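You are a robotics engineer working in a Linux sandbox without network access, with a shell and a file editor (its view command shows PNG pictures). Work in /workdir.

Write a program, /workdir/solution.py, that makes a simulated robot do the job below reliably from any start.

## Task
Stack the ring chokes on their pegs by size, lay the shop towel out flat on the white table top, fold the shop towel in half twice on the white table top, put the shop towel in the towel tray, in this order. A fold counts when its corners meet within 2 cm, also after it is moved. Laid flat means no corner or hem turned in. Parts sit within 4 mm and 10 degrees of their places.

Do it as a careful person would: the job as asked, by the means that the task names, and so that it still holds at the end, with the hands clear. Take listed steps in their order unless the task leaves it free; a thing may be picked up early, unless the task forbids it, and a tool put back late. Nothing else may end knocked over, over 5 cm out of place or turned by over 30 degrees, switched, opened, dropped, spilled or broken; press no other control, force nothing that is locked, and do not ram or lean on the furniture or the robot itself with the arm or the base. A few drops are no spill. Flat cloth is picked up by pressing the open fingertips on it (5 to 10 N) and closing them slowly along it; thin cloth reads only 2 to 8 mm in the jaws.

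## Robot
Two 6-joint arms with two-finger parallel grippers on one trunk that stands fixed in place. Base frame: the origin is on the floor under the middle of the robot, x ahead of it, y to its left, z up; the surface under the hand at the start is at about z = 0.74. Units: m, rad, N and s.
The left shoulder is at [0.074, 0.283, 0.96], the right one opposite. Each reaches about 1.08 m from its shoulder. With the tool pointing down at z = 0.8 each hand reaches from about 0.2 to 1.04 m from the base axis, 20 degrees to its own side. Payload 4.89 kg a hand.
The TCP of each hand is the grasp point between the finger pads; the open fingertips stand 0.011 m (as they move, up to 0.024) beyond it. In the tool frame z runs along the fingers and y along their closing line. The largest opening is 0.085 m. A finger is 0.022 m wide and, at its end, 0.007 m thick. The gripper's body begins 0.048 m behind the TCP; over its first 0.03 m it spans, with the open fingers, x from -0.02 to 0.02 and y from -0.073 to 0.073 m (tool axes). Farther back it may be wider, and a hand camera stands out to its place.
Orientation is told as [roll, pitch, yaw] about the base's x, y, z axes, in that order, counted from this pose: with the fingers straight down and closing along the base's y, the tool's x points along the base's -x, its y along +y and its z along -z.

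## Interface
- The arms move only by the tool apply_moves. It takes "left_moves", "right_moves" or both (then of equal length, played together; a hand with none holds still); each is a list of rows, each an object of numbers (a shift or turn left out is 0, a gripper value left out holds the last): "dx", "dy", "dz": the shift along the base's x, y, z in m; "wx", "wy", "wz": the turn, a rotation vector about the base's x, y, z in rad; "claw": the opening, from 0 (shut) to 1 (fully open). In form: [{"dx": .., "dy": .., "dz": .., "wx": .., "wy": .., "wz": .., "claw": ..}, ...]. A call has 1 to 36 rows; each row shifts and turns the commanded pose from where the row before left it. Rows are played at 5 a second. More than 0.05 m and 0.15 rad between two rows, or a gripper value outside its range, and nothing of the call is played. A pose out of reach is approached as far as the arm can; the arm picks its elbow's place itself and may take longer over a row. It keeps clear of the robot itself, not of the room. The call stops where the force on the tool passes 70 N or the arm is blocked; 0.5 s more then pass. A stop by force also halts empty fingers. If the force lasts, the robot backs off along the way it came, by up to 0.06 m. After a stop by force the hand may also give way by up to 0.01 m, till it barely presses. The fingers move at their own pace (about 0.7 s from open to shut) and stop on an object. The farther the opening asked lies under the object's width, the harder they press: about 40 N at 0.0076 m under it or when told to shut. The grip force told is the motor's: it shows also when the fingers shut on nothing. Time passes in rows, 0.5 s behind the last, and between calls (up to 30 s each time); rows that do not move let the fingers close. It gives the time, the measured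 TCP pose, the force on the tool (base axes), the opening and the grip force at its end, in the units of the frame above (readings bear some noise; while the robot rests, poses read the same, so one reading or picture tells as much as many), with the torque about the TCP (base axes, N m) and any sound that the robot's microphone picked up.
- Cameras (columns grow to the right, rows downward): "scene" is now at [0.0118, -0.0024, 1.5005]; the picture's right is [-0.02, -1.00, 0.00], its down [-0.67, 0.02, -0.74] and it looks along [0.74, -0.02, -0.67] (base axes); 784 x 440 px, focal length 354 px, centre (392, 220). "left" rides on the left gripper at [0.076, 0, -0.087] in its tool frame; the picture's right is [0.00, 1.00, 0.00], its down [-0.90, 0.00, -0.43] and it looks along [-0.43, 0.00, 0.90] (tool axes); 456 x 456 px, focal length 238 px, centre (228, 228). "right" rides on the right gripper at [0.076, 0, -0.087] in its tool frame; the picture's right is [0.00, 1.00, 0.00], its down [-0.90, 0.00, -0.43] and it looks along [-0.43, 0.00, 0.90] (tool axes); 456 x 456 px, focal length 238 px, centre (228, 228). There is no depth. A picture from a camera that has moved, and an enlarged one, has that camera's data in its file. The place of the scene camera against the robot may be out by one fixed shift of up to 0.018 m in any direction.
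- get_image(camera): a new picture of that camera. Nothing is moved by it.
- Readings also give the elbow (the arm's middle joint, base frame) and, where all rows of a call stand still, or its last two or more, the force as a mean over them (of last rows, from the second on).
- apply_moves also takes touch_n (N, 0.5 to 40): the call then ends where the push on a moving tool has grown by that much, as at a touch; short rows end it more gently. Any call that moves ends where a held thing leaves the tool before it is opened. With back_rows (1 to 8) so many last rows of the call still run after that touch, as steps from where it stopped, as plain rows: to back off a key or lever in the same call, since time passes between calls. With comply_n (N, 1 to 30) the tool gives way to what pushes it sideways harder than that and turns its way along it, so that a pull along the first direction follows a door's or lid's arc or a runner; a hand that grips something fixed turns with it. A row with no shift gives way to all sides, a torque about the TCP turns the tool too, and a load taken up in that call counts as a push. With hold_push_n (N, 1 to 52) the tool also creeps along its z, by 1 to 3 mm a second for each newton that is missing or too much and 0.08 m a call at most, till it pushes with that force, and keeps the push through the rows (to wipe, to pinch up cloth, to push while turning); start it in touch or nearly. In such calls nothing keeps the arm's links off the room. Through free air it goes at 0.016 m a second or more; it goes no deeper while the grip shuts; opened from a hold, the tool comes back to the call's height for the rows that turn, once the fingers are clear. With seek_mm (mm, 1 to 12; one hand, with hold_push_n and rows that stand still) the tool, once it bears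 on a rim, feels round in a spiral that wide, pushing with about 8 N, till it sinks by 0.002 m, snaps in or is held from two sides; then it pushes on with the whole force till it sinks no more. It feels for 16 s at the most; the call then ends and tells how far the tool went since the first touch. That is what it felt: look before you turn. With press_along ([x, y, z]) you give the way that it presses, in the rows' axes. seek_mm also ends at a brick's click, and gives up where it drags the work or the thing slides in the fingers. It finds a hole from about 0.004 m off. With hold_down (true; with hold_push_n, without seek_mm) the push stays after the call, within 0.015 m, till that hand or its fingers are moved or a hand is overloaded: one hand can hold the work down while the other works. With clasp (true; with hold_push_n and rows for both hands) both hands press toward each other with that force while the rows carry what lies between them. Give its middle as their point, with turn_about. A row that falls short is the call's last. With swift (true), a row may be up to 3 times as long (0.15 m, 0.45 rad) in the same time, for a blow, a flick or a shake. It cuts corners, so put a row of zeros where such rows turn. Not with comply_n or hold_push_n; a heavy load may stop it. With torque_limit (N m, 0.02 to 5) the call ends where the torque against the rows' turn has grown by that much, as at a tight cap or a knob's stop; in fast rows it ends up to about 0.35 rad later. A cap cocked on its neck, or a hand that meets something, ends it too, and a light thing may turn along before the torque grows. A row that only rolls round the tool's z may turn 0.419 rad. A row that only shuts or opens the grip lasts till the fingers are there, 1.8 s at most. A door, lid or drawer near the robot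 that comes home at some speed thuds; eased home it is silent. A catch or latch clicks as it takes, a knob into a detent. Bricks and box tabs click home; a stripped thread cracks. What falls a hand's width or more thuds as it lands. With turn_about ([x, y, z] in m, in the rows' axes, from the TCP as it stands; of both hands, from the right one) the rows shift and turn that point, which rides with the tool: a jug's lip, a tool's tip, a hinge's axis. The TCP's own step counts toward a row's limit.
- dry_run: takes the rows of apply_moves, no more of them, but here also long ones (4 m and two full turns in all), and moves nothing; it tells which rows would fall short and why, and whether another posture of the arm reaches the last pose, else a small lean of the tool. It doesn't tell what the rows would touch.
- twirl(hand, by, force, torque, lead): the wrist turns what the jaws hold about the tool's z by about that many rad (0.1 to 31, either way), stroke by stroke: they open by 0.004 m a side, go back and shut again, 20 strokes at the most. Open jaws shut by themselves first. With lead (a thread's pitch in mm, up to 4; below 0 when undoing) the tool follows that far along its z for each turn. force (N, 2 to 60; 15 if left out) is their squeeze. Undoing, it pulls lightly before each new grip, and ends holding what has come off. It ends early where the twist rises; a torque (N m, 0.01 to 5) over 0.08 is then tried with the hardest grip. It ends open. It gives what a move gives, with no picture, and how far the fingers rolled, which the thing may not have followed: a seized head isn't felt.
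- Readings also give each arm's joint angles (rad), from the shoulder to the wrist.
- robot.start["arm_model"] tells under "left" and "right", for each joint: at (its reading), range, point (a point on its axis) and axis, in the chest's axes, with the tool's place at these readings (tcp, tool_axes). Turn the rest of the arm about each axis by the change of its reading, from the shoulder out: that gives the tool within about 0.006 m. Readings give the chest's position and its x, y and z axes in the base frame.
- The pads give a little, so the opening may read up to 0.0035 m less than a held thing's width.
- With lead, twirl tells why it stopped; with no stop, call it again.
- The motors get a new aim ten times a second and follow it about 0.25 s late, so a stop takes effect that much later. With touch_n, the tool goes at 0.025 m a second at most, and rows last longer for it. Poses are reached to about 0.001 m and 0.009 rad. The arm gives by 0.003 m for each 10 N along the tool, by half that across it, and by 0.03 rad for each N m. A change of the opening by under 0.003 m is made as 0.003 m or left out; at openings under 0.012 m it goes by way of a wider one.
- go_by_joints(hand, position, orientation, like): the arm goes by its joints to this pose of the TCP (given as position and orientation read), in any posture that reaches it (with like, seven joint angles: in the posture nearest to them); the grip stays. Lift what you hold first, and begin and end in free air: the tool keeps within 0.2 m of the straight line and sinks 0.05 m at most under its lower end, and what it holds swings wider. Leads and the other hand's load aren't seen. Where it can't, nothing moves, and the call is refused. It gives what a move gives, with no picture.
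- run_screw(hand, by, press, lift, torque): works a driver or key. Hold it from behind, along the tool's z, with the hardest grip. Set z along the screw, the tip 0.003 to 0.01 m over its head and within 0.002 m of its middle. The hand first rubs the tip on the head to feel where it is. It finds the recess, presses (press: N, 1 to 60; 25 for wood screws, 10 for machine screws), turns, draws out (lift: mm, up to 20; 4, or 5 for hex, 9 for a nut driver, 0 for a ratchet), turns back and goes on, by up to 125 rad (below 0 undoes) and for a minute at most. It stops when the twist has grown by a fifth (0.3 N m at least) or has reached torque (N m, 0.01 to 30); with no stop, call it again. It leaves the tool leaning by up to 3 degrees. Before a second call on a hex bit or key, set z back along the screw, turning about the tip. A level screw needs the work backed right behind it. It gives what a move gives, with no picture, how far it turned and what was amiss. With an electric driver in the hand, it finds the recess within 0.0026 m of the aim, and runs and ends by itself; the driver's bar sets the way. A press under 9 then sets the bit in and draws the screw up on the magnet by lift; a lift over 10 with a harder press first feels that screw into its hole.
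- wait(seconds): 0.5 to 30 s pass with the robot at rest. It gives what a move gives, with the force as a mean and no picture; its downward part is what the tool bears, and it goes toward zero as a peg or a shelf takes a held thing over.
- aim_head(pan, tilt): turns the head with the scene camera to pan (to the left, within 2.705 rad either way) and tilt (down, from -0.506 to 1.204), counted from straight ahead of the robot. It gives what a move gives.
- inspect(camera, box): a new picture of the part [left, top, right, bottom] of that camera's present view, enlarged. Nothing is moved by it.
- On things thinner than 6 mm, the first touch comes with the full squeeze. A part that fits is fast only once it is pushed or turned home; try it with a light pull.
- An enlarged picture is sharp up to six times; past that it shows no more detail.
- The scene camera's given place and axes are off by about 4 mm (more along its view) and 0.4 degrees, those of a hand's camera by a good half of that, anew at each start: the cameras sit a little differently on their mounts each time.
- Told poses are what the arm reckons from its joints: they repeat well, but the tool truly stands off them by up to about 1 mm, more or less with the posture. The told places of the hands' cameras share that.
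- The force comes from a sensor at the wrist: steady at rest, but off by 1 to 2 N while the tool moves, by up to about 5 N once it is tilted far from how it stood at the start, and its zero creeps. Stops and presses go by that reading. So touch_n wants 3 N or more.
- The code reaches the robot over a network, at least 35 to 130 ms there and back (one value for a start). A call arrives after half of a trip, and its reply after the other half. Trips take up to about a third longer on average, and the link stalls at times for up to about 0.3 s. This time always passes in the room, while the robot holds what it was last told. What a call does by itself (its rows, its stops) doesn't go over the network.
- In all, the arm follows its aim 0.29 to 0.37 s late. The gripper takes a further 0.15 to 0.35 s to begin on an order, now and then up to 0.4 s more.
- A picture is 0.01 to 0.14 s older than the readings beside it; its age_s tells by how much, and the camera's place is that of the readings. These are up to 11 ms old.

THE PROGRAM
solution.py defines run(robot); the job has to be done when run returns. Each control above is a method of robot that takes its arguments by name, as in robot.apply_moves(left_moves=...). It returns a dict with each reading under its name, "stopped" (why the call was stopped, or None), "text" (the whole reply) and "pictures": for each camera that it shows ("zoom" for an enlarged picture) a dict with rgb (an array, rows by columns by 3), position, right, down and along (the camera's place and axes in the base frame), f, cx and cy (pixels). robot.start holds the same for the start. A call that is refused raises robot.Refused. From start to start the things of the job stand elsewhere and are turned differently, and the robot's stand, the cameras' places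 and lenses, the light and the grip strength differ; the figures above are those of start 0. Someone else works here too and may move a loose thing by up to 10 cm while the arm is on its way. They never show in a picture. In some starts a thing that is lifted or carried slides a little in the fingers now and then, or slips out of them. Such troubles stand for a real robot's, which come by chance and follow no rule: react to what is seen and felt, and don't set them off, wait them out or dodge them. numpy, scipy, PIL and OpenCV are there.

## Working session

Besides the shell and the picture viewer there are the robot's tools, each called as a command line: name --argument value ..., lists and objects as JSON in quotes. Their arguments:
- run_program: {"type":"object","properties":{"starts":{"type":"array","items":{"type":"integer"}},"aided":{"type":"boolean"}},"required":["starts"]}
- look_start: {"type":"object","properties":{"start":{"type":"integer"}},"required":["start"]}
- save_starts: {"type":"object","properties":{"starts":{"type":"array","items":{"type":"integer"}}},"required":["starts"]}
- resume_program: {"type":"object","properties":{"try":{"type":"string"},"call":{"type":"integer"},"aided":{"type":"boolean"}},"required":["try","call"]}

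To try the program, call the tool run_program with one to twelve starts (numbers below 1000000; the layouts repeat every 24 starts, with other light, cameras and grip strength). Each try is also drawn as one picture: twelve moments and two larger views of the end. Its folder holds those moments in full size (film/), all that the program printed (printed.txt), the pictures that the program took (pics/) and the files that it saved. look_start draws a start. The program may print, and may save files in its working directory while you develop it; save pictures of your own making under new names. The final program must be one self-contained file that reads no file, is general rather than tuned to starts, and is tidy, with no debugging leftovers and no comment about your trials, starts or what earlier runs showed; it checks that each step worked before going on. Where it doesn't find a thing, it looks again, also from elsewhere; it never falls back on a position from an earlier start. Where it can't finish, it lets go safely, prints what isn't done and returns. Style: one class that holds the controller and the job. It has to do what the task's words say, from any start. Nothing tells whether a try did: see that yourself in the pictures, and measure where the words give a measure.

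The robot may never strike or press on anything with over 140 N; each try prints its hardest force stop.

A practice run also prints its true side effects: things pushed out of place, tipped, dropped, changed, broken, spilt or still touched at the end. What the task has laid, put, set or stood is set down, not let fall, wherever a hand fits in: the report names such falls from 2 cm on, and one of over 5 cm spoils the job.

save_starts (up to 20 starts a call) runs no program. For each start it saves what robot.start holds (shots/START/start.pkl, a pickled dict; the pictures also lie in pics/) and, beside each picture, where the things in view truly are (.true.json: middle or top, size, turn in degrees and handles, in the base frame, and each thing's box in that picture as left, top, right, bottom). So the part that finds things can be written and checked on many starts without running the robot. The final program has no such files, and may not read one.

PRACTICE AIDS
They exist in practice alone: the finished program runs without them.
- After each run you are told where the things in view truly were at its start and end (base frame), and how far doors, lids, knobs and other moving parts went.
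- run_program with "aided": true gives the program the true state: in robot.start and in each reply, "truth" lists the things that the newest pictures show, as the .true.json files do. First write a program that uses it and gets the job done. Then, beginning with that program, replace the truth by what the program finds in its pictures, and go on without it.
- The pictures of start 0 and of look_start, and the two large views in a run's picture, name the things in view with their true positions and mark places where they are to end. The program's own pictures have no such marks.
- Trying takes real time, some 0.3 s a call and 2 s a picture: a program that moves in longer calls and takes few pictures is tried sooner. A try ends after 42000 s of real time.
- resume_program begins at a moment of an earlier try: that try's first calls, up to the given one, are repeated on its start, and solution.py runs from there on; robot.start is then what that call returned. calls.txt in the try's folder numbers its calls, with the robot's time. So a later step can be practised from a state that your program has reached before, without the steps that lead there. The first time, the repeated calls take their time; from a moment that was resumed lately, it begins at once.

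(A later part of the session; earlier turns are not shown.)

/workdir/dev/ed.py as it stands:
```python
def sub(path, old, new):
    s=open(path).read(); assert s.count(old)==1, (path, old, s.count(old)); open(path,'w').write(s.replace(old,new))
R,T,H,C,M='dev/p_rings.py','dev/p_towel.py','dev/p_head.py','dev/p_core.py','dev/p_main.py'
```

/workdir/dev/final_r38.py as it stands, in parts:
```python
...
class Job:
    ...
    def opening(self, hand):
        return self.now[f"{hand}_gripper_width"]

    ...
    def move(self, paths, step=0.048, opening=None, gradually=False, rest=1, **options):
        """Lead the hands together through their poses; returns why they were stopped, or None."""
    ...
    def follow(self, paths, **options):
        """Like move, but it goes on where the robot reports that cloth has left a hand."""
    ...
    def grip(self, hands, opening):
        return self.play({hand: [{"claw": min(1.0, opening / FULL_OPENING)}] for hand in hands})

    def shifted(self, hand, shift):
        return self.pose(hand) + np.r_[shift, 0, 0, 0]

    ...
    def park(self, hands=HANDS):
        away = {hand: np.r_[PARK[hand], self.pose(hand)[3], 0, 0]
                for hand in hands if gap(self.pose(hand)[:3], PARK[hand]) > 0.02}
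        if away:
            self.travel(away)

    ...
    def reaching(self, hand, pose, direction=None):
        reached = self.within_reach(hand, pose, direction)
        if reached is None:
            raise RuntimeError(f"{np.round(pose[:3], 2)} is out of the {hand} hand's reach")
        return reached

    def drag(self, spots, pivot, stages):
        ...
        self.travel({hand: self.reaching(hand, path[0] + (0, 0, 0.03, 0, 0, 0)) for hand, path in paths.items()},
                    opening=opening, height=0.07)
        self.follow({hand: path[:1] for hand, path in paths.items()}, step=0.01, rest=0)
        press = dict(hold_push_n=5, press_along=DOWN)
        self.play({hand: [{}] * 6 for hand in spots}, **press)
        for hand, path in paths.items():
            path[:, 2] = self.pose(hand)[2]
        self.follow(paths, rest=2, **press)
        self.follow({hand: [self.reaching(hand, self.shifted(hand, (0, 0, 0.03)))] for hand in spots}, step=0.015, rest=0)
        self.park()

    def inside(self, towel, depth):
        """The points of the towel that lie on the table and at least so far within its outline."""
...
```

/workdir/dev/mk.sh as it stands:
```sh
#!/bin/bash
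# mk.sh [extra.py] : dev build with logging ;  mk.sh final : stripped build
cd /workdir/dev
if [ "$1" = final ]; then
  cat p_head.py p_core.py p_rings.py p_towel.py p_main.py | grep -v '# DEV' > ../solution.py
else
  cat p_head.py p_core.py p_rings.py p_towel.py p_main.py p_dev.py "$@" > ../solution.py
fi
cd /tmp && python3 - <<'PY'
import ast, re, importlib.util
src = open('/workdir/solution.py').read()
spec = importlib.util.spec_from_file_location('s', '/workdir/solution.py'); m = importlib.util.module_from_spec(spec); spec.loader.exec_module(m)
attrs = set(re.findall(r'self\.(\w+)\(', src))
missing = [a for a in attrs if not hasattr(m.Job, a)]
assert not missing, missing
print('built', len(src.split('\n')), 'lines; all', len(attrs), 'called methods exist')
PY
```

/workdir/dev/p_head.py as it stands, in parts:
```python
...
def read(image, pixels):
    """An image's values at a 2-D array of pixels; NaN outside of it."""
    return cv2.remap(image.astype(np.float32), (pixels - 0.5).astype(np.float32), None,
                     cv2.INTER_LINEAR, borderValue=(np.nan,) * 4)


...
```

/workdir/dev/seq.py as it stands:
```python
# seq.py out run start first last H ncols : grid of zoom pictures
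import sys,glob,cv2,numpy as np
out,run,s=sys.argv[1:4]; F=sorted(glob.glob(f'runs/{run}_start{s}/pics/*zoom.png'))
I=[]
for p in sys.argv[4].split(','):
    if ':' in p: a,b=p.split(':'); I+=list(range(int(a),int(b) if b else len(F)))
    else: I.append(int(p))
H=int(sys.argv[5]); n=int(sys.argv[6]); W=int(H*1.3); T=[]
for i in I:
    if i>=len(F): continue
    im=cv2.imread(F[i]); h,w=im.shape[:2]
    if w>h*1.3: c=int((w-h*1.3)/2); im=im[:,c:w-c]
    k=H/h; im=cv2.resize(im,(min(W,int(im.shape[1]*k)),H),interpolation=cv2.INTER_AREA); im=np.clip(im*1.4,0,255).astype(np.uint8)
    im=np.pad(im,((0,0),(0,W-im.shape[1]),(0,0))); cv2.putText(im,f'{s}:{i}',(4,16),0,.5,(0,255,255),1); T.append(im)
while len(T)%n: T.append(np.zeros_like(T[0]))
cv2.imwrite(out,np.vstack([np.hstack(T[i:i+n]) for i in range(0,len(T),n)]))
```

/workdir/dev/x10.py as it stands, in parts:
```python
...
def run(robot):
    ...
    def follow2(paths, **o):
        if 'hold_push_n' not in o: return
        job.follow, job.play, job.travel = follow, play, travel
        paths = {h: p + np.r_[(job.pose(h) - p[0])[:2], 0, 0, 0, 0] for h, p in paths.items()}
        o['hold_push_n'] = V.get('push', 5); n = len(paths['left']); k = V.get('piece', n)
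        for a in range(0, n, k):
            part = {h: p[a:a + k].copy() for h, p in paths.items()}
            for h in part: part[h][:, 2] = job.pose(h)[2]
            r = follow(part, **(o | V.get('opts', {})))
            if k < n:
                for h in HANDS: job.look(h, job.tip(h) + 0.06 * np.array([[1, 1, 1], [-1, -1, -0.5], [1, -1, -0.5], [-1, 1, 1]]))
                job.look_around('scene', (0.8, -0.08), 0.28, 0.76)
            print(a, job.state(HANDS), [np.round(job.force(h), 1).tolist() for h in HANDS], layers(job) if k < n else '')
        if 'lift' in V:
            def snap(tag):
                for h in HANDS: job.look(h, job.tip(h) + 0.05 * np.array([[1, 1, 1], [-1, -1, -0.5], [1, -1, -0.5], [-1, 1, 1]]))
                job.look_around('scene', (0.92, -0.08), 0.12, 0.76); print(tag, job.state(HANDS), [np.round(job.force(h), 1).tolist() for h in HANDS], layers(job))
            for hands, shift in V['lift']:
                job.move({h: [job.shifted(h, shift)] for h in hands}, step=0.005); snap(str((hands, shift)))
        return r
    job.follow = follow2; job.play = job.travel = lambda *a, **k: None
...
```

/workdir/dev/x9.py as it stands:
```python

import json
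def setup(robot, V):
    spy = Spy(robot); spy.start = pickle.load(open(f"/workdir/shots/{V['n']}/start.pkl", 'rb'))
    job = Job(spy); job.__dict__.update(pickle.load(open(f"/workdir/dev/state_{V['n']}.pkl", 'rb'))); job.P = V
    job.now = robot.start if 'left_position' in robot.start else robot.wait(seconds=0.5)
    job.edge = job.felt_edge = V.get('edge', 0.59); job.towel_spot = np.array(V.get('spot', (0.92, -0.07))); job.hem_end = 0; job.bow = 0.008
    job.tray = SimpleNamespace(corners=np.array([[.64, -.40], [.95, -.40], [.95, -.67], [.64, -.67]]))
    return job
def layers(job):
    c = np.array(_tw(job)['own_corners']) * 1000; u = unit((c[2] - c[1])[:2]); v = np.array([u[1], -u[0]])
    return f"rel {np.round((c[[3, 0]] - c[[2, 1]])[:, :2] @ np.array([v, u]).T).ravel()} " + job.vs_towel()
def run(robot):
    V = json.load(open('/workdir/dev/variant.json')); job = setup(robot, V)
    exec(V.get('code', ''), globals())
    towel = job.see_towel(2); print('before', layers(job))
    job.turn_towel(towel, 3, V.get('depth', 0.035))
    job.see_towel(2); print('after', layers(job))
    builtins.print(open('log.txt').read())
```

```bash
cd /workdir; cat dev/p_core.py; sed -n 150,215p dev/p_towel.py
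```

```text
class Job:
    def __init__(self, robot):
        self.robot = robot
        self.now = robot.start
        self.table_z = TABLE_HEIGHT
        self.table = None                      # (near, right) and (far, left) corner of the top
        self.mount = {camera: np.zeros(6) for camera in HANDS + ("scene",)}
        self.white = {}
        self.scene = robot.start["pictures"]["scene"]
        self.hand_view = {hand: self.camera_in_tool(hand) for hand in HANDS}
        self.overview = None
        self.pegs = None
        self.board = None
        self.tray = None
        self.edge = self.felt_edge = None      # the table's near edge, as seen and as felt
        self.towel_spot = None
        self.hem_end = 0                       # in the second fold the hems lie left (0) or right (1)
        self.bow = 0.0                         # how far the long hems bulge towards the side that falls short

    # ---------------------------------------------------------------- moving

    def pose(self, hand):
        turn = Rotation.from_euler("xyz", self.now[f"{hand}_orientation"])
        axis = turn.apply([0, 0, -1])
        lean = axis[:2] * np.arccos(np.clip(-axis[2], -1, 1)) / max(np.hypot(*axis[:2]), 1e-9)
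        yaw = (turn_of(np.r_[0, 0, 0, 0, lean]).inv() * turn).as_rotvec()[2]
        return np.r_[self.now[f"{hand}_position"], yaw, lean]

    def tip(self, hand):
        return self.pose(hand)[:3] + TIP * finger_axis(self.pose(hand))

    def opening(self, hand):
        return self.now[f"{hand}_gripper_width"]

    def force(self, hand):
        return np.array(self.now[f"{hand}_force"])

    def play(self, rows, **options):
        """Play rows for one or both hands; returns why they were stopped, or None."""
        for first in range(0, max(map(len, rows.values())), 36):
            calls = {f"{hand}_moves": part[first:first + 36] for hand, part in rows.items()}
            self.now = self.robot.apply_moves(**calls, **options)
            if self.now["stopped"]:
                return self.now["stopped"]
        return None

    def move(self, paths, step=0.048, opening=None, gradually=False, rest=1, **options):
        """Lead the hands together through their poses; returns why they were stopped, or None."""
        legs = {hand: np.vstack([self.pose(hand), path]) for hand, path in paths.items()}
        spans = np.array([np.diff(leg, axis=0) for leg in legs.values()])
        turns = np.abs(spans[..., 3]) + np.linalg.norm(spans[..., 4:], axis=-1)
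        needed = np.maximum(np.linalg.norm(spans[..., :3], axis=-1) / step, turns / 0.145)
        marks = np.r_[0, np.cumsum(np.maximum(np.ceil(needed.max(axis=0)), 1))]
        rows = {}
        for hand, leg in legs.items():
            poses = np.array([np.interp(np.arange(marks[-1] + 1), marks, part) for part in leg.T]).T
            shifts = [np.r_[b[:3] - a[:3], (turn_of(b) * turn_of(a).inv()).as_rotvec()]
                      for a, b in zip(poses, poses[1:])] + [np.zeros(6)] * rest
            rows[hand] = [dict(zip(ROW_KEYS, map(float, shift))) for shift in shifts]
            if opening is not None:
                widths = np.linspace(self.opening(hand), opening, len(poses) if gradually else 2)[1:]
                for row, width in zip(rows[hand], widths):
                    row["claw"] = float(np.clip(width / FULL_OPENING, 0, 1))
        return self.play(rows, **options)

    def follow(self, paths, **options):
        """Like move, but it goes on where the robot reports that cloth has left a hand."""
        hand = next(iter(paths))
        for _ in range(4):
            leg = np.vstack([self.pose(hand), paths[hand]])
            stopped = self.move(paths, **options)
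            if "left the tool" not in (stopped or ""):
                break
            leg = (leg - self.pose(hand)) * (1, 1, 1, 0.1, 0, 0)
            away = np.linalg.norm(leg, axis=1)
            done = (away[:-1] + away[1:] - np.linalg.norm(np.diff(leg, axis=0), axis=1)).argmin()
            paths = {name: path[done:] for name, path in paths.items()}
        return stopped

    def grip(self, hands, opening):
        return self.play({hand: [{"claw": min(1.0, opening / FULL_OPENING)}] for hand in hands})

    def shifted(self, hand, shift):
        return self.pose(hand) + np.r_[shift, 0, 0, 0]

    def settle_at(self, hand, pose):
        """Bring the hand exactly to a pose that it is already close to."""
        for _ in range(3):
            if gap(self.pose(hand)[:3], pose[:3]) < 0.0004:
                break
            self.move({hand: [pose]})

    def spare_reach(self, hand, pose):
        """How much farther the arm could stretch at a pose; below zero it is out of reach."""
        model = self.robot.start["arm_model"][hand]
        points, normal = np.array(model["point"]), unit(model["axis"][1])
        links = np.diff(points[[1, 3, 4]], axis=0)
        arm = np.linalg.norm(links - np.outer(links @ normal, normal), axis=1).sum()
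        sideways = (points[5] - points[0]) @ normal
        axis = finger_axis(pose)
        wrist = pose[:3] - (points[5][2] - model["tcp"][2]) * axis
        wrist = wrist - self.robot.start["chest position"] - points[0]
        plane = bearing(wrist) - np.arcsin(sideways / np.hypot(*wrist[:2]))
        normal = np.r_[left_of(heading(plane)), 0]
        wrist = wrist - sideways * normal - gap(points[6][:2], points[5][:2]) * unit(np.cross(axis, normal))
        return arm - 0.003 - np.linalg.norm(wrist)

    def outward(self, hand, point):
        return unit(np.asarray(point)[:2] - self.robot.start["arm_model"][hand]["point"][0][:2])

    def within_reach(self, hand, pose, direction=None):
        """The pose, leaned about the fingertips just enough to be reached; None if it can't be."""
        pose = np.asarray(pose, float)
        tip = pose[:3] + TIP * finger_axis(pose)
        direction = self.outward(hand, tip) if direction is None else direction
        for angle in np.arange(0, 0.9, 0.03):
            leaned = pose_at(tip, pose[3], pose[4:] + angle * direction)
            if self.spare_reach(hand, leaned) > 0:
                return leaned
        return None

    def travel(self, goals, opening=None, height=0.10):
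        """Go to poses by way of a safe height of the fingertips over the table."""
        paths = {}
        for hand, goal in goals.items():
            ends = np.array([self.pose(hand), goal], float)
            ends[:, 2] = np.maximum(ends[:, 2], self.table_z + height + TIP)
            ends = [self.within_reach(hand, end) for end in ends]
            if any(end is None for end in ends):
                raise RuntimeError(f"{np.round(goal[:3], 2)} is out of the {hand} hand's reach")
            paths[hand] = ends + [goal]
        return self.move(paths, opening=opening)

    def park(self, hands=HANDS):
        away = {hand: np.r_[PARK[hand], self.pose(hand)[3], 0, 0]
                for hand in hands if gap(self.pose(hand)[:3], PARK[hand]) > 0.02}
        if away:
            self.travel(away)

    # ---------------------------------------------------------------- looking

    def camera_in_tool(self, hand):
        told = self.robot.start["pictures"][hand]
        back = Rotation.from_euler("xyz", self.robot.start[f"{hand}_orientation"]).inv()
        return SimpleNamespace(
            position=back.apply(told["position"] - np.array(self.robot.start[f"{hand}_position"])),
            axes=back.apply([told["right"], told["down"], told["along"]]),
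            f=told["f"], centre=np.array([told["cx"], told["cy"]]), shape=told["rgb"].shape)

    @staticmethod
    def mounted(told, mount):
        """A picture's camera, corrected by a shift and a turn in its own axes."""
        axes = np.array([told["right"], told["down"], told["along"]])
        return SimpleNamespace(position=told["position"] + mount[:3] @ axes,
                               axes=Rotation.from_rotvec(mount[3:]).as_matrix() @ axes,
                               f=told["f"], centre=np.array([told["cx"], told["cy"]]), told=told)

    def develop(self, camera, told):
        """A picture with its corrected camera and its (red, yellow, light) relative to the table."""
        pic = self.mounted(told, self.mount[camera])
        logs = np.log(told["rgb"].astype(np.float32) + 4)
        colours = np.dstack([logs[..., 0] - logs[..., 1], logs[..., 1] - logs[..., 2], logs.max(axis=2)])
        colours = cv2.GaussianBlur(colours, (0, 0), 1.0)
        pixels = np.stack(np.meshgrid(*(np.arange(0, n, 3) for n in colours.shape[1::-1])), -1)
        spots = on_level(pic, pixels, self.table_z)[..., :2]
        low, high = self.table if self.table is not None else ((0.6, -0.5), (1.1, 0.5))
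        seen = colours[::3, ::3][((spots > low) & (spots < high)).all(axis=-1)]
        white = self.white.get(camera, np.array([0.1, 0.1, 4.7]))
        near = np.hypot(*(seen[:, :2] - white[:2]).T) < (0.05 if camera in self.white else 0.2)
        seen = seen[near & (seen[:, 2] > white[2] - 0.6)]
        if len(seen) > 1000:
            counts, reds, yellows = np.histogram2d(seen[:, 0], seen[:, 1], bins=24)
            i, j = np.unravel_index(ndimage.gaussian_filter(counts, 1).argmax(), counts.shape)
            white = np.median(seen[np.hypot(seen[:, 0] - reds[i], seen[:, 1] - yellows[j]) < 0.04], axis=0)
            self.white[camera] = white
        pic.colours = colours - white.astype(np.float32)
        return pic

    def look(self, camera, points):
        """An enlarged picture of the part of a camera's view that holds some points."""
        if camera == "scene":
            lens, shape = self.mounted(self.scene, self.mount[camera]), self.scene["rgb"].shape
        else:
            fixed, pose = self.hand_view[camera], self.pose(camera)
            lens = SimpleNamespace(position=pose[:3] + turn_of(pose).apply(fixed.position), f=fixed.f,
                                   axes=turn_of(pose).apply(fixed.axes), centre=fixed.centre)
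            shape = fixed.shape
        pixels, size = project(lens, points), np.array(shape[1::-1])
        span = size * np.clip((np.ptp(pixels, axis=0) / size).max(), 1 / 6, 1)
        corner = np.clip((pixels.min(axis=0) + pixels.max(axis=0) - span) / 2, 0, size - span)
        reply = self.robot.inspect(camera=camera, box=[int(v) for v in np.r_[corner, corner + span]])
        return self.develop(camera, reply["pictures"]["zoom"])

    def look_around(self, camera, middle, half, z=None):
        corners = np.asarray(middle)[:2] + half * np.array([[1, 1], [1, -1], [-1, 1], [-1, -1]])
        return self.look(camera, np.c_[corners, np.full(4, self.table_z if z is None else z)])

    def find_table(self, pic):
        view = top_view(pic, (0.9, 0), (0.6, 1.1), self.table_z, 0.004)
        towel = morph(is_red(view.colours), cv2.MORPH_DILATE, 3)
        parts = blobs(morph(is_table(view.colours, 0.035) | towel, cv2.MORPH_OPEN, 4), 5000)
        if not parts:
            return None
        top = morph(parts[0], cv2.MORPH_CLOSE, 8)
        bounds = []
        for axis in (0, 1):
            values = np.ma.array(view.xy[..., axis], mask=~top)
            bounds.append([np.percentile(values.min(axis=axis).compressed(), 35),
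                           np.percentile(values.max(axis=axis).compressed(), 65)])
        return np.array(bounds).T

    def face_table(self):
        """Turn the head to the table and find the edges of its top."""
        self.park()
        for pan in (0.0, -0.4, 0.4):
            self.now = self.robot.aim_head(pan=pan, tilt=0.75)
            self.now = self.robot.wait(seconds=0.5)
            self.scene = self.robot.get_image(camera="scene")["pictures"]["scene"]
            self.table = self.find_table(self.develop("scene", self.scene))
            if self.table is not None:
                return
        raise RuntimeError("the white table top was not found")

    def survey(self):
        """With the hands out of the way, a top view of the whole table."""
        self.park()
        middle, half = self.table.mean(axis=0), np.ptp(self.table, axis=0) / 2
        pic = self.look_around("scene", middle, half)
        self.overview = self.table_view(pic, middle, half, self.table_z + 0.008, 0.002)
        return pic

    def table_view(self, pic, middle, half, z, cell):
        """A top view in which all that lies beyond the table's edges is blank."""
        view = top_view(pic, middle, half, z, cell)
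        below = on_level(pic, project(pic, np.dstack([view.xy, np.full(view.xy.shape[:2], z)])), self.table_z)
        inside = (below[..., :2] > self.table[0] + 0.004) & (below[..., :2] < self.table[1] - 0.004)
        view.colours[~inside.all(axis=-1)] = np.nan
        return view

    def free_spot(self, hand, near, radius):
        """The bare spot of the table nearest to a point that the hand reaches with ease."""
        view = self.overview
        room = ndimage.distance_transform_edt(np.pad(is_table(view.colours), 1))[1:-1, 1:-1] * view.cell
        spots, room = view.xy[::4, ::4].reshape(-1, 2), room[::4, ::4].ravel()
        cost = np.linalg.norm(spots - near[:2], axis=1) + 30 * np.maximum(radius - room, 0)
        for spot in spots[np.argsort(cost)]:
            beside_pegs = self.pegs and min(gap(spot, peg.xy) for peg in self.pegs) < 0.11
            if not beside_pegs and self.spare_reach(hand, np.r_[spot, self.table_z + 0.15, 0, 0, 0]) > 0.02:
                return spot
        raise RuntimeError("there is no free spot on the table")

    def feel_table(self, near):
        spot = self.free_spot("left", near, 0.06)
        self.travel({"left": pose_at(np.r_[spot, self.table_z + 0.03], 0)}, opening=0.02)
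        if not self.move({"left": [self.shifted("left", (0, 0, -0.06))]}, step=0.004, touch_n=4):
            raise RuntimeError("the table was not felt where it was seen")
        self.table_z = self.pose("left")[2] - tip_length(self.opening("left")) + 0.0003

        room = np.array([self.edge + radius + 0.015, max(self.lane(radius - 0.025), free.mean())])
        after = np.array([turned(corner - middle, turn) for corner in towel.corners])
        goal = (self.edge - after[:, 0].min() + 0.015, self.lane(after[:, 1].max()) - 0.015)
        inner = self.inside(towel, depth)
        inner = inner[np.linalg.norm(inner - middle, axis=1) < np.ptp(free) / 2 - 0.035]
        corners = towel.corners[[0, 2] if side == 1 else [3, 1]]
        spots = {hand: nearest(inner, corner) for hand, corner in zip(HANDS, corners)}
        self.drag(spots, middle, [(room, 0), (room, 0.6 * turn), (goal, turn)])

    def draw_back(self, towel):
        """Pull an overhanging towel back on the table by its far side; pushed, cloth would only buckle."""
        inner = self.inside(towel, 0.025)
        spots = {hand: nearest(inner, np.minimum(corner, (self.edge + 0.38, np.inf)))
                 for hand, corner in zip(HANDS, towel.corners[:1:-1])}
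        shift = np.clip(self.edge + 0.015 - towel.outline[:, 0].min(), 0.015, 0.08)
        print("  draw back", round(shift, 3))  # DEV
        self.drag(spots, towel.middle, [(towel.middle + shift * AHEAD, 0)])

    def hem_spots(self, towel, layers):
        """Where the left and the right hand take the near hem.

        One crease stands up, so that its end seems farther; of two, the lower one ends short of the upper.
        """
        hem = np.roll(towel.outline, -towel.indices[0], axis=0)[:(towel.indices[1] - towel.indices[0]) % len(towel.outline)]
        way = unit(towel.corners[1] - towel.corners[0])
        spots = np.array([hem[np.argsort(np.abs(hem @ way - mark))[:12]].mean(axis=0)
                          for mark in towel.corners[:2] @ way + (MARGIN, -MARGIN)])
        spots[1 - self.hem_end, 0] -= 0.005 * (layers == 2)
        spots[self.hem_end, 0] += 0.004 * (layers == 4)
        return spots

    def bring_hem_over(self, layers, overhang):
        """Tow the towel by its near corners till they stand out past the table's edge.

        A corner that curls up or droops is hard to place, so each further attempt is given more leeway.
        """
        goal = self.edge - overhang
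        for leeway in (0, 0, 0.002, 0.004, 0.006, 0.008, 0.01, 0.012, 0.014):
            towel = self.see_towel(layers)
            ends = self.hem_spots(towel, layers)
            print("  ends", np.round(np.ravel(ends) * 1000), self.vs_towel())  # DEV
            if ends[:, 0].min() < goal - 0.012 - leeway:
                self.draw_back(towel)
                continue
            if ends[:, 0].max() < goal + 0.006 + leeway:
                return towel
            inward = -left_of(unit(ends[0] - ends[1]))
            inner = self.inside(towel, 0.016)
            inner = inner[(inner - ends[0]) @ inward > overhang + 0.014]
            spots = {hand: nearest(inner, end + 0.035 * inward) for hand, end in zip(HANDS, ends)}
            middle, lane = ends.mean(axis=0), self.lane(gap(*ends) / 2 + MARGIN)
            y = np.clip(middle[1], lane - 0.03, lane) if layers == 1 and middle[0] > self.edge else middle[1]
            xs = np.minimum(ends[:, 0], goal + leeway / 2)
            self.drag(spots, middle, [((xs.mean(), y), -bearing(inward) - (xs[0] - xs[1]) / gap(*ends))])
        raise RuntimeError("the shop towel could not be slid to the table's edge")

    # ---------------------------------------------------------------- holding cloth

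    def holds_cloth(self):
        return all(0.0003 < self.opening(hand) < 0.02 for hand in HANDS)

    def hem_pose(self, hand, spot, height):
        """The open hand, leaned to take a hem, with its lower fingertip at some height over a spot."""
        middle = np.r_[spot, self.table_z + height] + HEM_OPENING / 2 * np.array([np.cos(HEM_LEAN), 0, np.sin(HEM_LEAN)])
        return pose_at(middle, -SIDE[hand] * np.pi / 2, (HEM_LEAN, 0), tip_length(HEM_OPENING))
```

```bash
cd /workdir; ls runs/043_start227/pics/*zoom.png | wc -l; ls runs/043_start227/pics/*zoom.png | xargs -n1 basename | tr '\n' ' '; python3 dev/seq.py dev/v.png 043 227 9,12,14,10,11,15 420 3
```

```text
18
319_zoom.png 320_zoom.png 321_zoom.png 323_zoom.png 324_zoom.png 325_zoom.png 327_zoom.png 328_zoom.png 329_zoom.png 331_zoom.png 332_zoom.png 333_zoom.png 335_zoom.png 336_zoom.png 337_zoom.png 341_zoom.png 342_zoom.png 343_zoom.png 
```

View /workdir/dev/v.png

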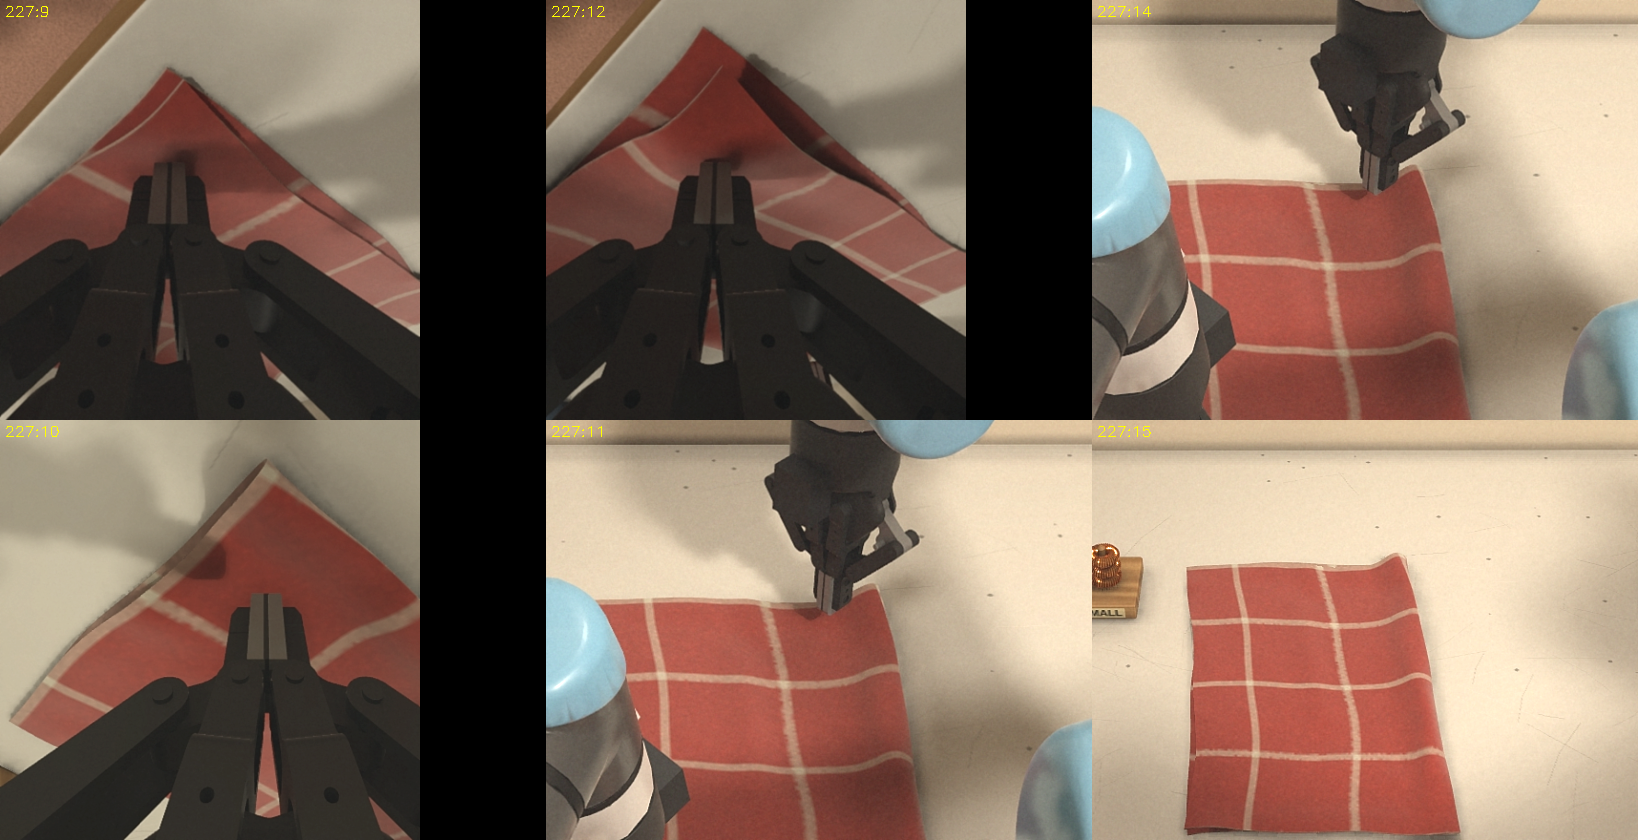

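```bash
cd /workdir; PYTHONPATH=dev python3 - <<'E'
s=open('dev/x10.py').read()
s=s.replace("""            for hands, shift in V['lift']:
                job.move({h: [job.shifted(h, shift)] for h in hands}, step=0.005); snap(str((hands, shift)))
""","""            for hands, shift, *op in V['lift']:
                job.move({h: [job.shifted(h, shift)] for h in hands}, step=0.005, **(dict(opening=op[0], rest=3) if op else {})); snap(str((hands, shift, op)))
""")
open('dev/x10.py','w').write(s)
E
echo '{"n":227,"lift":[[["left","right"],[0,0,0.005]],[["left","right"],[0,0,0.0],0.014],[["left","right"],[0,0,0.025]]]}' > dev/variant.json; bash dev/mk.sh x9.py x10.py; sed -n 1,80p dev/p_head.py
```

```text
built 1559 lines; all 97 called methods exist
"""Stack the ring chokes on their pegs, lay the shop towel flat, fold it twice, put it in the tray.

A pose is (x, y, z, yaw, lean_x, lean_y): the TCP, the turn about the vertical, and the lean of
the fingers away from straight down, as a horizontal vector whose length is the angle.
Pictures are read by colour relative to the white table top, which cancels shadows and casts.
"""
from types import SimpleNamespace

import cv2
import numpy as np
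from scipy import ndimage, optimize
from scipy.spatial.transform import Rotation

STEPS = ("stack the ring chokes", "lay the shop towel flat", "fold it twice", "put it in the towel tray")
HANDS = ("left", "right")
ROW_KEYS = ("dx", "dy", "dz", "wx", "wy", "wz")
SIDE = {"left": 1, "right": -1}
PARK = {"left": (0.50, 0.42, 1.02), "right": (0.46, -0.55, 1.02)}
DOWN = [0, 0, -1]
AHEAD = np.array([1.0, 0.0])
FULL_OPENING = 0.085
TIP = 0.024                                    # shut fingertips beyond the TCP
FINGER = 0.007                                 # a fingertip's thickness
PAD_GIVE = 0.0013                              # how far the hand goes on before a light touch is felt
TABLE_HEIGHT = 0.74                            # first guess; it is measured by touch
BOARD_THICKNESS = 0.018
CHOKE_NAMES = ("small", "medium", "large")
CHOKE_RADIUS = (0.0173, 0.0222, 0.0274)
CHOKE_HEIGHT = (0.013, 0.016, 0.018)
TOWEL_LENGTH, TOWEL_WIDTH = 0.459, 0.351
LAYER = 0.002                                  # the cloth's thickness as it lies
TRAY_HEIGHT = 0.035
# Where the left hand looks at the chokes from: (shift from their middle, height, yaw).
CALIBRATION_VIEWS = (((0, 0.12), 0.18, -1.5), ((0, -0.2), 0.24, -1.5), ((-0.1, -0.22), 0.24, 0), ((-0.06, 0.2), 0.2, 0),
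                     ((0, 0.12), 0.18, 1.5), ((0, -0.15), 0.24, 1.5), ((0, 0), 0.12, 1.5))
# By the number of layers: how far a hem is slid past the table's edge, and what it reads in the jaws.
OVERHANG = {1: 0.020, 2: 0.023, 4: 0.026}
HEM_READING = {1: (0.0003, 0.0028), 2: (0.0018, 0.0045), 4: (0.0028, 0.009)}
BITE = 0.018                                   # cloth between the pads
HOVER = 0.021                                  # the fingertips' height as they let go of a hem
SPRING = {1: 0.0085, 2: 0.009}                 # how far the cloth then springs on as it straightens
LAST_PULL = 0.012                              # the first fold stops so far short; the rest is led by sight
MARGIN = 0.020                                 # along a hem, from the corner to the pads' middle
HEM_LEAN = 0.95
HEM_OPENING = 0.05
# Trailing hanging cloth onto a surface: (part of the way, part of the height).
TRAIL = ((0.015, 1.01), (0.14, 0.93), (0.26, 0.85), (0.57, 0.56), (0.86, 0.2), (0.965, 0.045), (1, 0))
# Carrying a hem over a fold: (part of the way, height over the fold's radius, lean). It comes down
# early and ends with a pull, for slack cloth would land wherever its slack takes it.
ARCH = ((0.01, 0.03, 0.9), (0.23, 0.51, 0.45), (0.445, 0.865, 0), (0.585, 0.735, 0), (0.725, 0.49, 0),
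        (0.865, 0.185, 0), (0.93, 0, 0), (0.965, 0, 0), (1, 0, 0))


def unit(v):
    return np.asarray(v, float) / np.linalg.norm(v)


def heading(angle):
    return np.array([np.cos(angle), np.sin(angle)])


def bearing(v):
    return np.arctan2(v[1], v[0])


def left_of(v):
    return np.array([-v[1], v[0]])


def turned(v, angle):
    return np.cos(angle) * np.asarray(v) + np.sin(angle) * left_of(v)


def gap(a, b):
    return float(np.linalg.norm(np.subtract(a, b)))


def nearest(points, point):
    return points[np.linalg.norm(points - point, axis=1).argmin()]
```

resume_program --try "038_start227" --call 272 --aided true

```text
start 227: the program ran to its end; ended at 557 s after 18 calls; force stops 0; side effects: none; picture: runs/044_start227/film.png
truly, at the start (base frame, m): large ring choke middle [0.645, 0.315, 0.749], turned 82.0 degrees; large ring choke middle [0.726, 0.244, 0.749], turned -90.0 degrees; large ring choke middle [0.881, 0.039, 0.749], turned -122.0 degrees; medium ring choke middle [0.639, 0.233, 0.748], turned -55.0 degrees; medium ring choke middle [0.814, 0.126, 0.748], turned -91.0 degrees; medium ring choke middle [0.967, 0.39, 0.748], turned -122.0 degrees; small ring choke middle [0.74, 0.101, 0.746], turned 152.0 degrees; small ring choke middle [0.783, 0.318, 0.746], turned -99.0 degrees; small ring choke middle [0.788, 0.252, 0.746], turned -77.0 degrees; shop towel middle [0.862, -0.175, 0.746], its own corners [[0.673, -0.093, 0.741], [0.726, -0.323, 0.741], [1.05, -0.268, 0.741], [1.005, -0.057, 0.741]], 45% lying open; white table top top [0.89, -0.13, 0.74], turned -90.0 degrees; towel tray top [0.795, -0.535, 0.744], turned -90.0 degrees
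truly, at the end (base frame, m): large ring choke middle [0.921, 0.309, 0.802], turned 82.0 degrees; large ring choke middle [0.921, 0.309, 0.784], turned -90.0 degrees; large ring choke middle [0.921, 0.309, 0.767], turned -125.0 degrees; medium ring choke middle [0.919, 0.239, 0.797], turned -54.0 degrees; medium ring choke middle [0.92, 0.239, 0.781], turned -90.0 degrees; medium ring choke middle [0.921, 0.239, 0.766], turned -125.0 degrees; small ring choke middle [0.92, 0.179, 0.789], turned 153.0 degrees; small ring choke middle [0.92, 0.179, 0.764], turned -98.0 degrees; small ring choke middle [0.92, 0.179, 0.777], turned -26.0 degrees; shop towel middle [0.789, -0.031, 0.742], its own corners [[0.968, 0.091, 0.742], [0.957, 0.084, 0.741], [0.605, 0.074, 0.741], [0.615, 0.075, 0.743]], 52% lying open; white table top top [0.89, -0.13, 0.74], turned -90.0 degrees; towel tray top [0.795, -0.535, 0.744], turned -90.0 degrees; towel tray middle [0.795, -0.535, 0.757], turned -90.0 degrees
resumed t536 n0 l:w0.0 [994,75,744] lean0.30 r:w0.0 [854,-207,741] lean0.03 [array([-1.6, -0.5,  5.2]), array([-0.7,  0.1,  5.1])] [array([0.9938, 0.0749, 0.744 ]), array([ 0.8536, -0.2074,  0.7412])]
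  press t536 n0 l:w0.0 [994,75,744] lean0.30 r:w0.0 [854,-207,741] lean0.03 [5.2, 5.1]
0 t544 n1 l:w0.0 [644,44,744] lean0.30 r:w0.0 [928,-95,741] lean0.02 [[1.9, -0.9, 4.3], [0.4, -2.0, 6.3]] 
(['left', 'right'], [0, 0, 0.005], []) t545 n5 l:w0.0 [644,44,746] lean0.29 r:w0.0 [928,-94,743] lean0.02 [[0.6, -0.4, 0.1], [-0.2, -0.1, 0.2]] rel [ 2. -7. 13. -7.] open 0.52 maxgap 361 [[968,94,742],[961,81,741],[607,78,741],[614,80,742]]
(['left', 'right'], [0, 0, 0.0], [0.014]) t548 n9 l:w14.0 [644,44,747] lean0.29 r:w14.0 [928,-94,743] lean0.02 [[0.8, -0.4, 0.9], [-0.2, 0.0, 0.1]] rel [ 2. -7. 13. -7.] open 0.52 maxgap 362 [[964,97,742],[957,84,741],[603,73,741],[610,75,742]]
(['left', 'right'], [0, 0, 0.025], []) t550 n13 l:w14.0 [644,44,772] lean0.29 r:w14.0 [928,-95,768] lean0.02 [[0.7, -1.0, -0.2], [-0.4, -0.3, -0.2]] rel [ 1. -8. 11. -8.] open 0.51 maxgap 362 [[965,95,742],[957,84,741],[604,74,741],[612,75,743]]
  slid t550 n13 l:w14.0 [644,44,772] lean0.29 r:w14.0 [928,-95,768] lean0.02 None
after rel [  1. -10.   7. -11.] open 0.52 maxgap 363 [[968,91,742],[957,84,741],[605,74,741],[615,75,743]]
```

```bash
cd /workdir; cp dev/p_towel.py dev/old_towel_r38.py; PYTHONPATH=dev python3 - <<'E'
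from ed import *
sub(T, """        self.follow({hand: [self.reaching(hand, self.shifted(hand, (0, 0, 0.03)))] for hand in spots}, step=0.015, rest=0)
        self.park()

    def inside(""", """        self.lift_off(spots)

    def lift_off(self, hands):
        \"\"\"Take pressing fingertips off the cloth; shut ones part on the way up, as they may have nipped it.\"\"\"
        for rise in (0.008, 0.022):
            self.follow({hand: [self.reaching(hand, self.shifted(hand, (0, 0, rise)))] for hand in hands}, step=0.015, rest=0)
            shut = [hand for hand in hands if self.opening(hand) < 0.01]
            if shut:
                self.grip(shut, 0.014)
        self.park()

    def inside(""")
E
bash dev/mk.sh final; cp solution.py dev/final_r45.py; md5sum solution.py; diff dev/final_r38.py solution.py; cd dev; timeout 300 python3 t10.py | tail -5; cd ..; md5sum solution.py; cat dev/p_main.py
```

```text
built 1414 lines; all 91 called methods exist
bfee0f886a858eb5b9f43f9f89804a32  solution.py
1008c1008,1016
<         self.follow({hand: [self.reaching(hand, self.shifted(hand, (0, 0, 0.03)))] for hand in spots}, step=0.015, rest=0)
---
>         self.lift_off(spots)
> 
>     def lift_off(self, hands):
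>         """Take pressing fingertips off the cloth; shut ones part on the way up, as they may have nipped it."""
>         for rise in (0.008, 0.022):
>             self.follow({hand: [self.reaching(hand, self.shifted(hand, (0, 0, rise)))] for hand in hands}, step=0.015, rest=0)
>             shut = [hand for hand in hands if self.opening(hand) < 0.01]
>             if shut:
>                 self.grip(shut, 0.014)
  folded [-0.  2. -1.  2.] 1.038 [1. 1. 1. 1.] 0  
  tray [ 795. -215.  151.  130.    0.] 
  tray [ 795. -535.  151.  130.    0.] 
True
382.6000000000003
bfee0f886a858eb5b9f43f9f89804a32  solution.py

    # ---------------------------------------------------------------- the job

    def release(self):
        """Lower what the hands may hold till it touches, let go of it and draw the hands back."""
        holding = [hand for hand in HANDS if self.opening(hand) > 0.0003 and self.now[f"{hand}_grasp_force"] > 5]
        if holding:
            self.travel({hand: self.reaching(hand, pose_at(np.r_[np.maximum(self.tip(hand)[:2], self.table[0] + 0.1), self.table_z + 0.1],
                                                           self.pose(hand)[3])) for hand in holding})
            self.move({hand: [self.shifted(hand, (0, 0, -0.1))] for hand in holding}, step=0.005, touch_n=4)
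            for hand in holding:
                self.grip([hand], self.opening(hand) + 0.015)
        self.park()

    def prepare(self):
        """Find the table, feel its height, correct the cameras and find the pegs."""
        self.face_table()
        self.survey()
        self.feel_table(self.table[0] + (0.13, 0.7 * np.ptp(self.table[:, 1])))
        self.calibrate(self.survey())
        table = self.find_table(self.develop("scene", self.scene))
        self.table = self.table if table is None else table
        self.find_pegs()

    def work(self):
        done = dict.fromkeys(STEPS, False)
        stacked, flat, folded, in_tray = STEPS
        try:
            self.prepare()
            done[stacked] = self.stack_chokes()
            self.mark("RINGS")  # DEV
            self.see_workplace()
            self.feel_edge()
            for _ in range(3):
                self.lay_flat()
                done[flat] = True
                self.mark("FLAT")  # DEV
                done[folded] = self.fold_once() and self.fold_again()
                if done[folded]:
                    self.mark("FOLDED")  # DEV
                    done[in_tray] = self.put_in_tray()
                    break
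        except (RuntimeError, ValueError, self.robot.Refused) as trouble:
            print(f"Stopped, as {trouble}.")
            try:
                self.release()
            except (RuntimeError, self.robot.Refused) as trouble:
                print(f"The hands could not be drawn back, as {trouble}.")
        undone = [step for step in STEPS if not done[step]]
        print(f"Not done: {'; '.join(undone)}." if undone else "The job is done.")


def run(robot):
    Job(robot).work()
```

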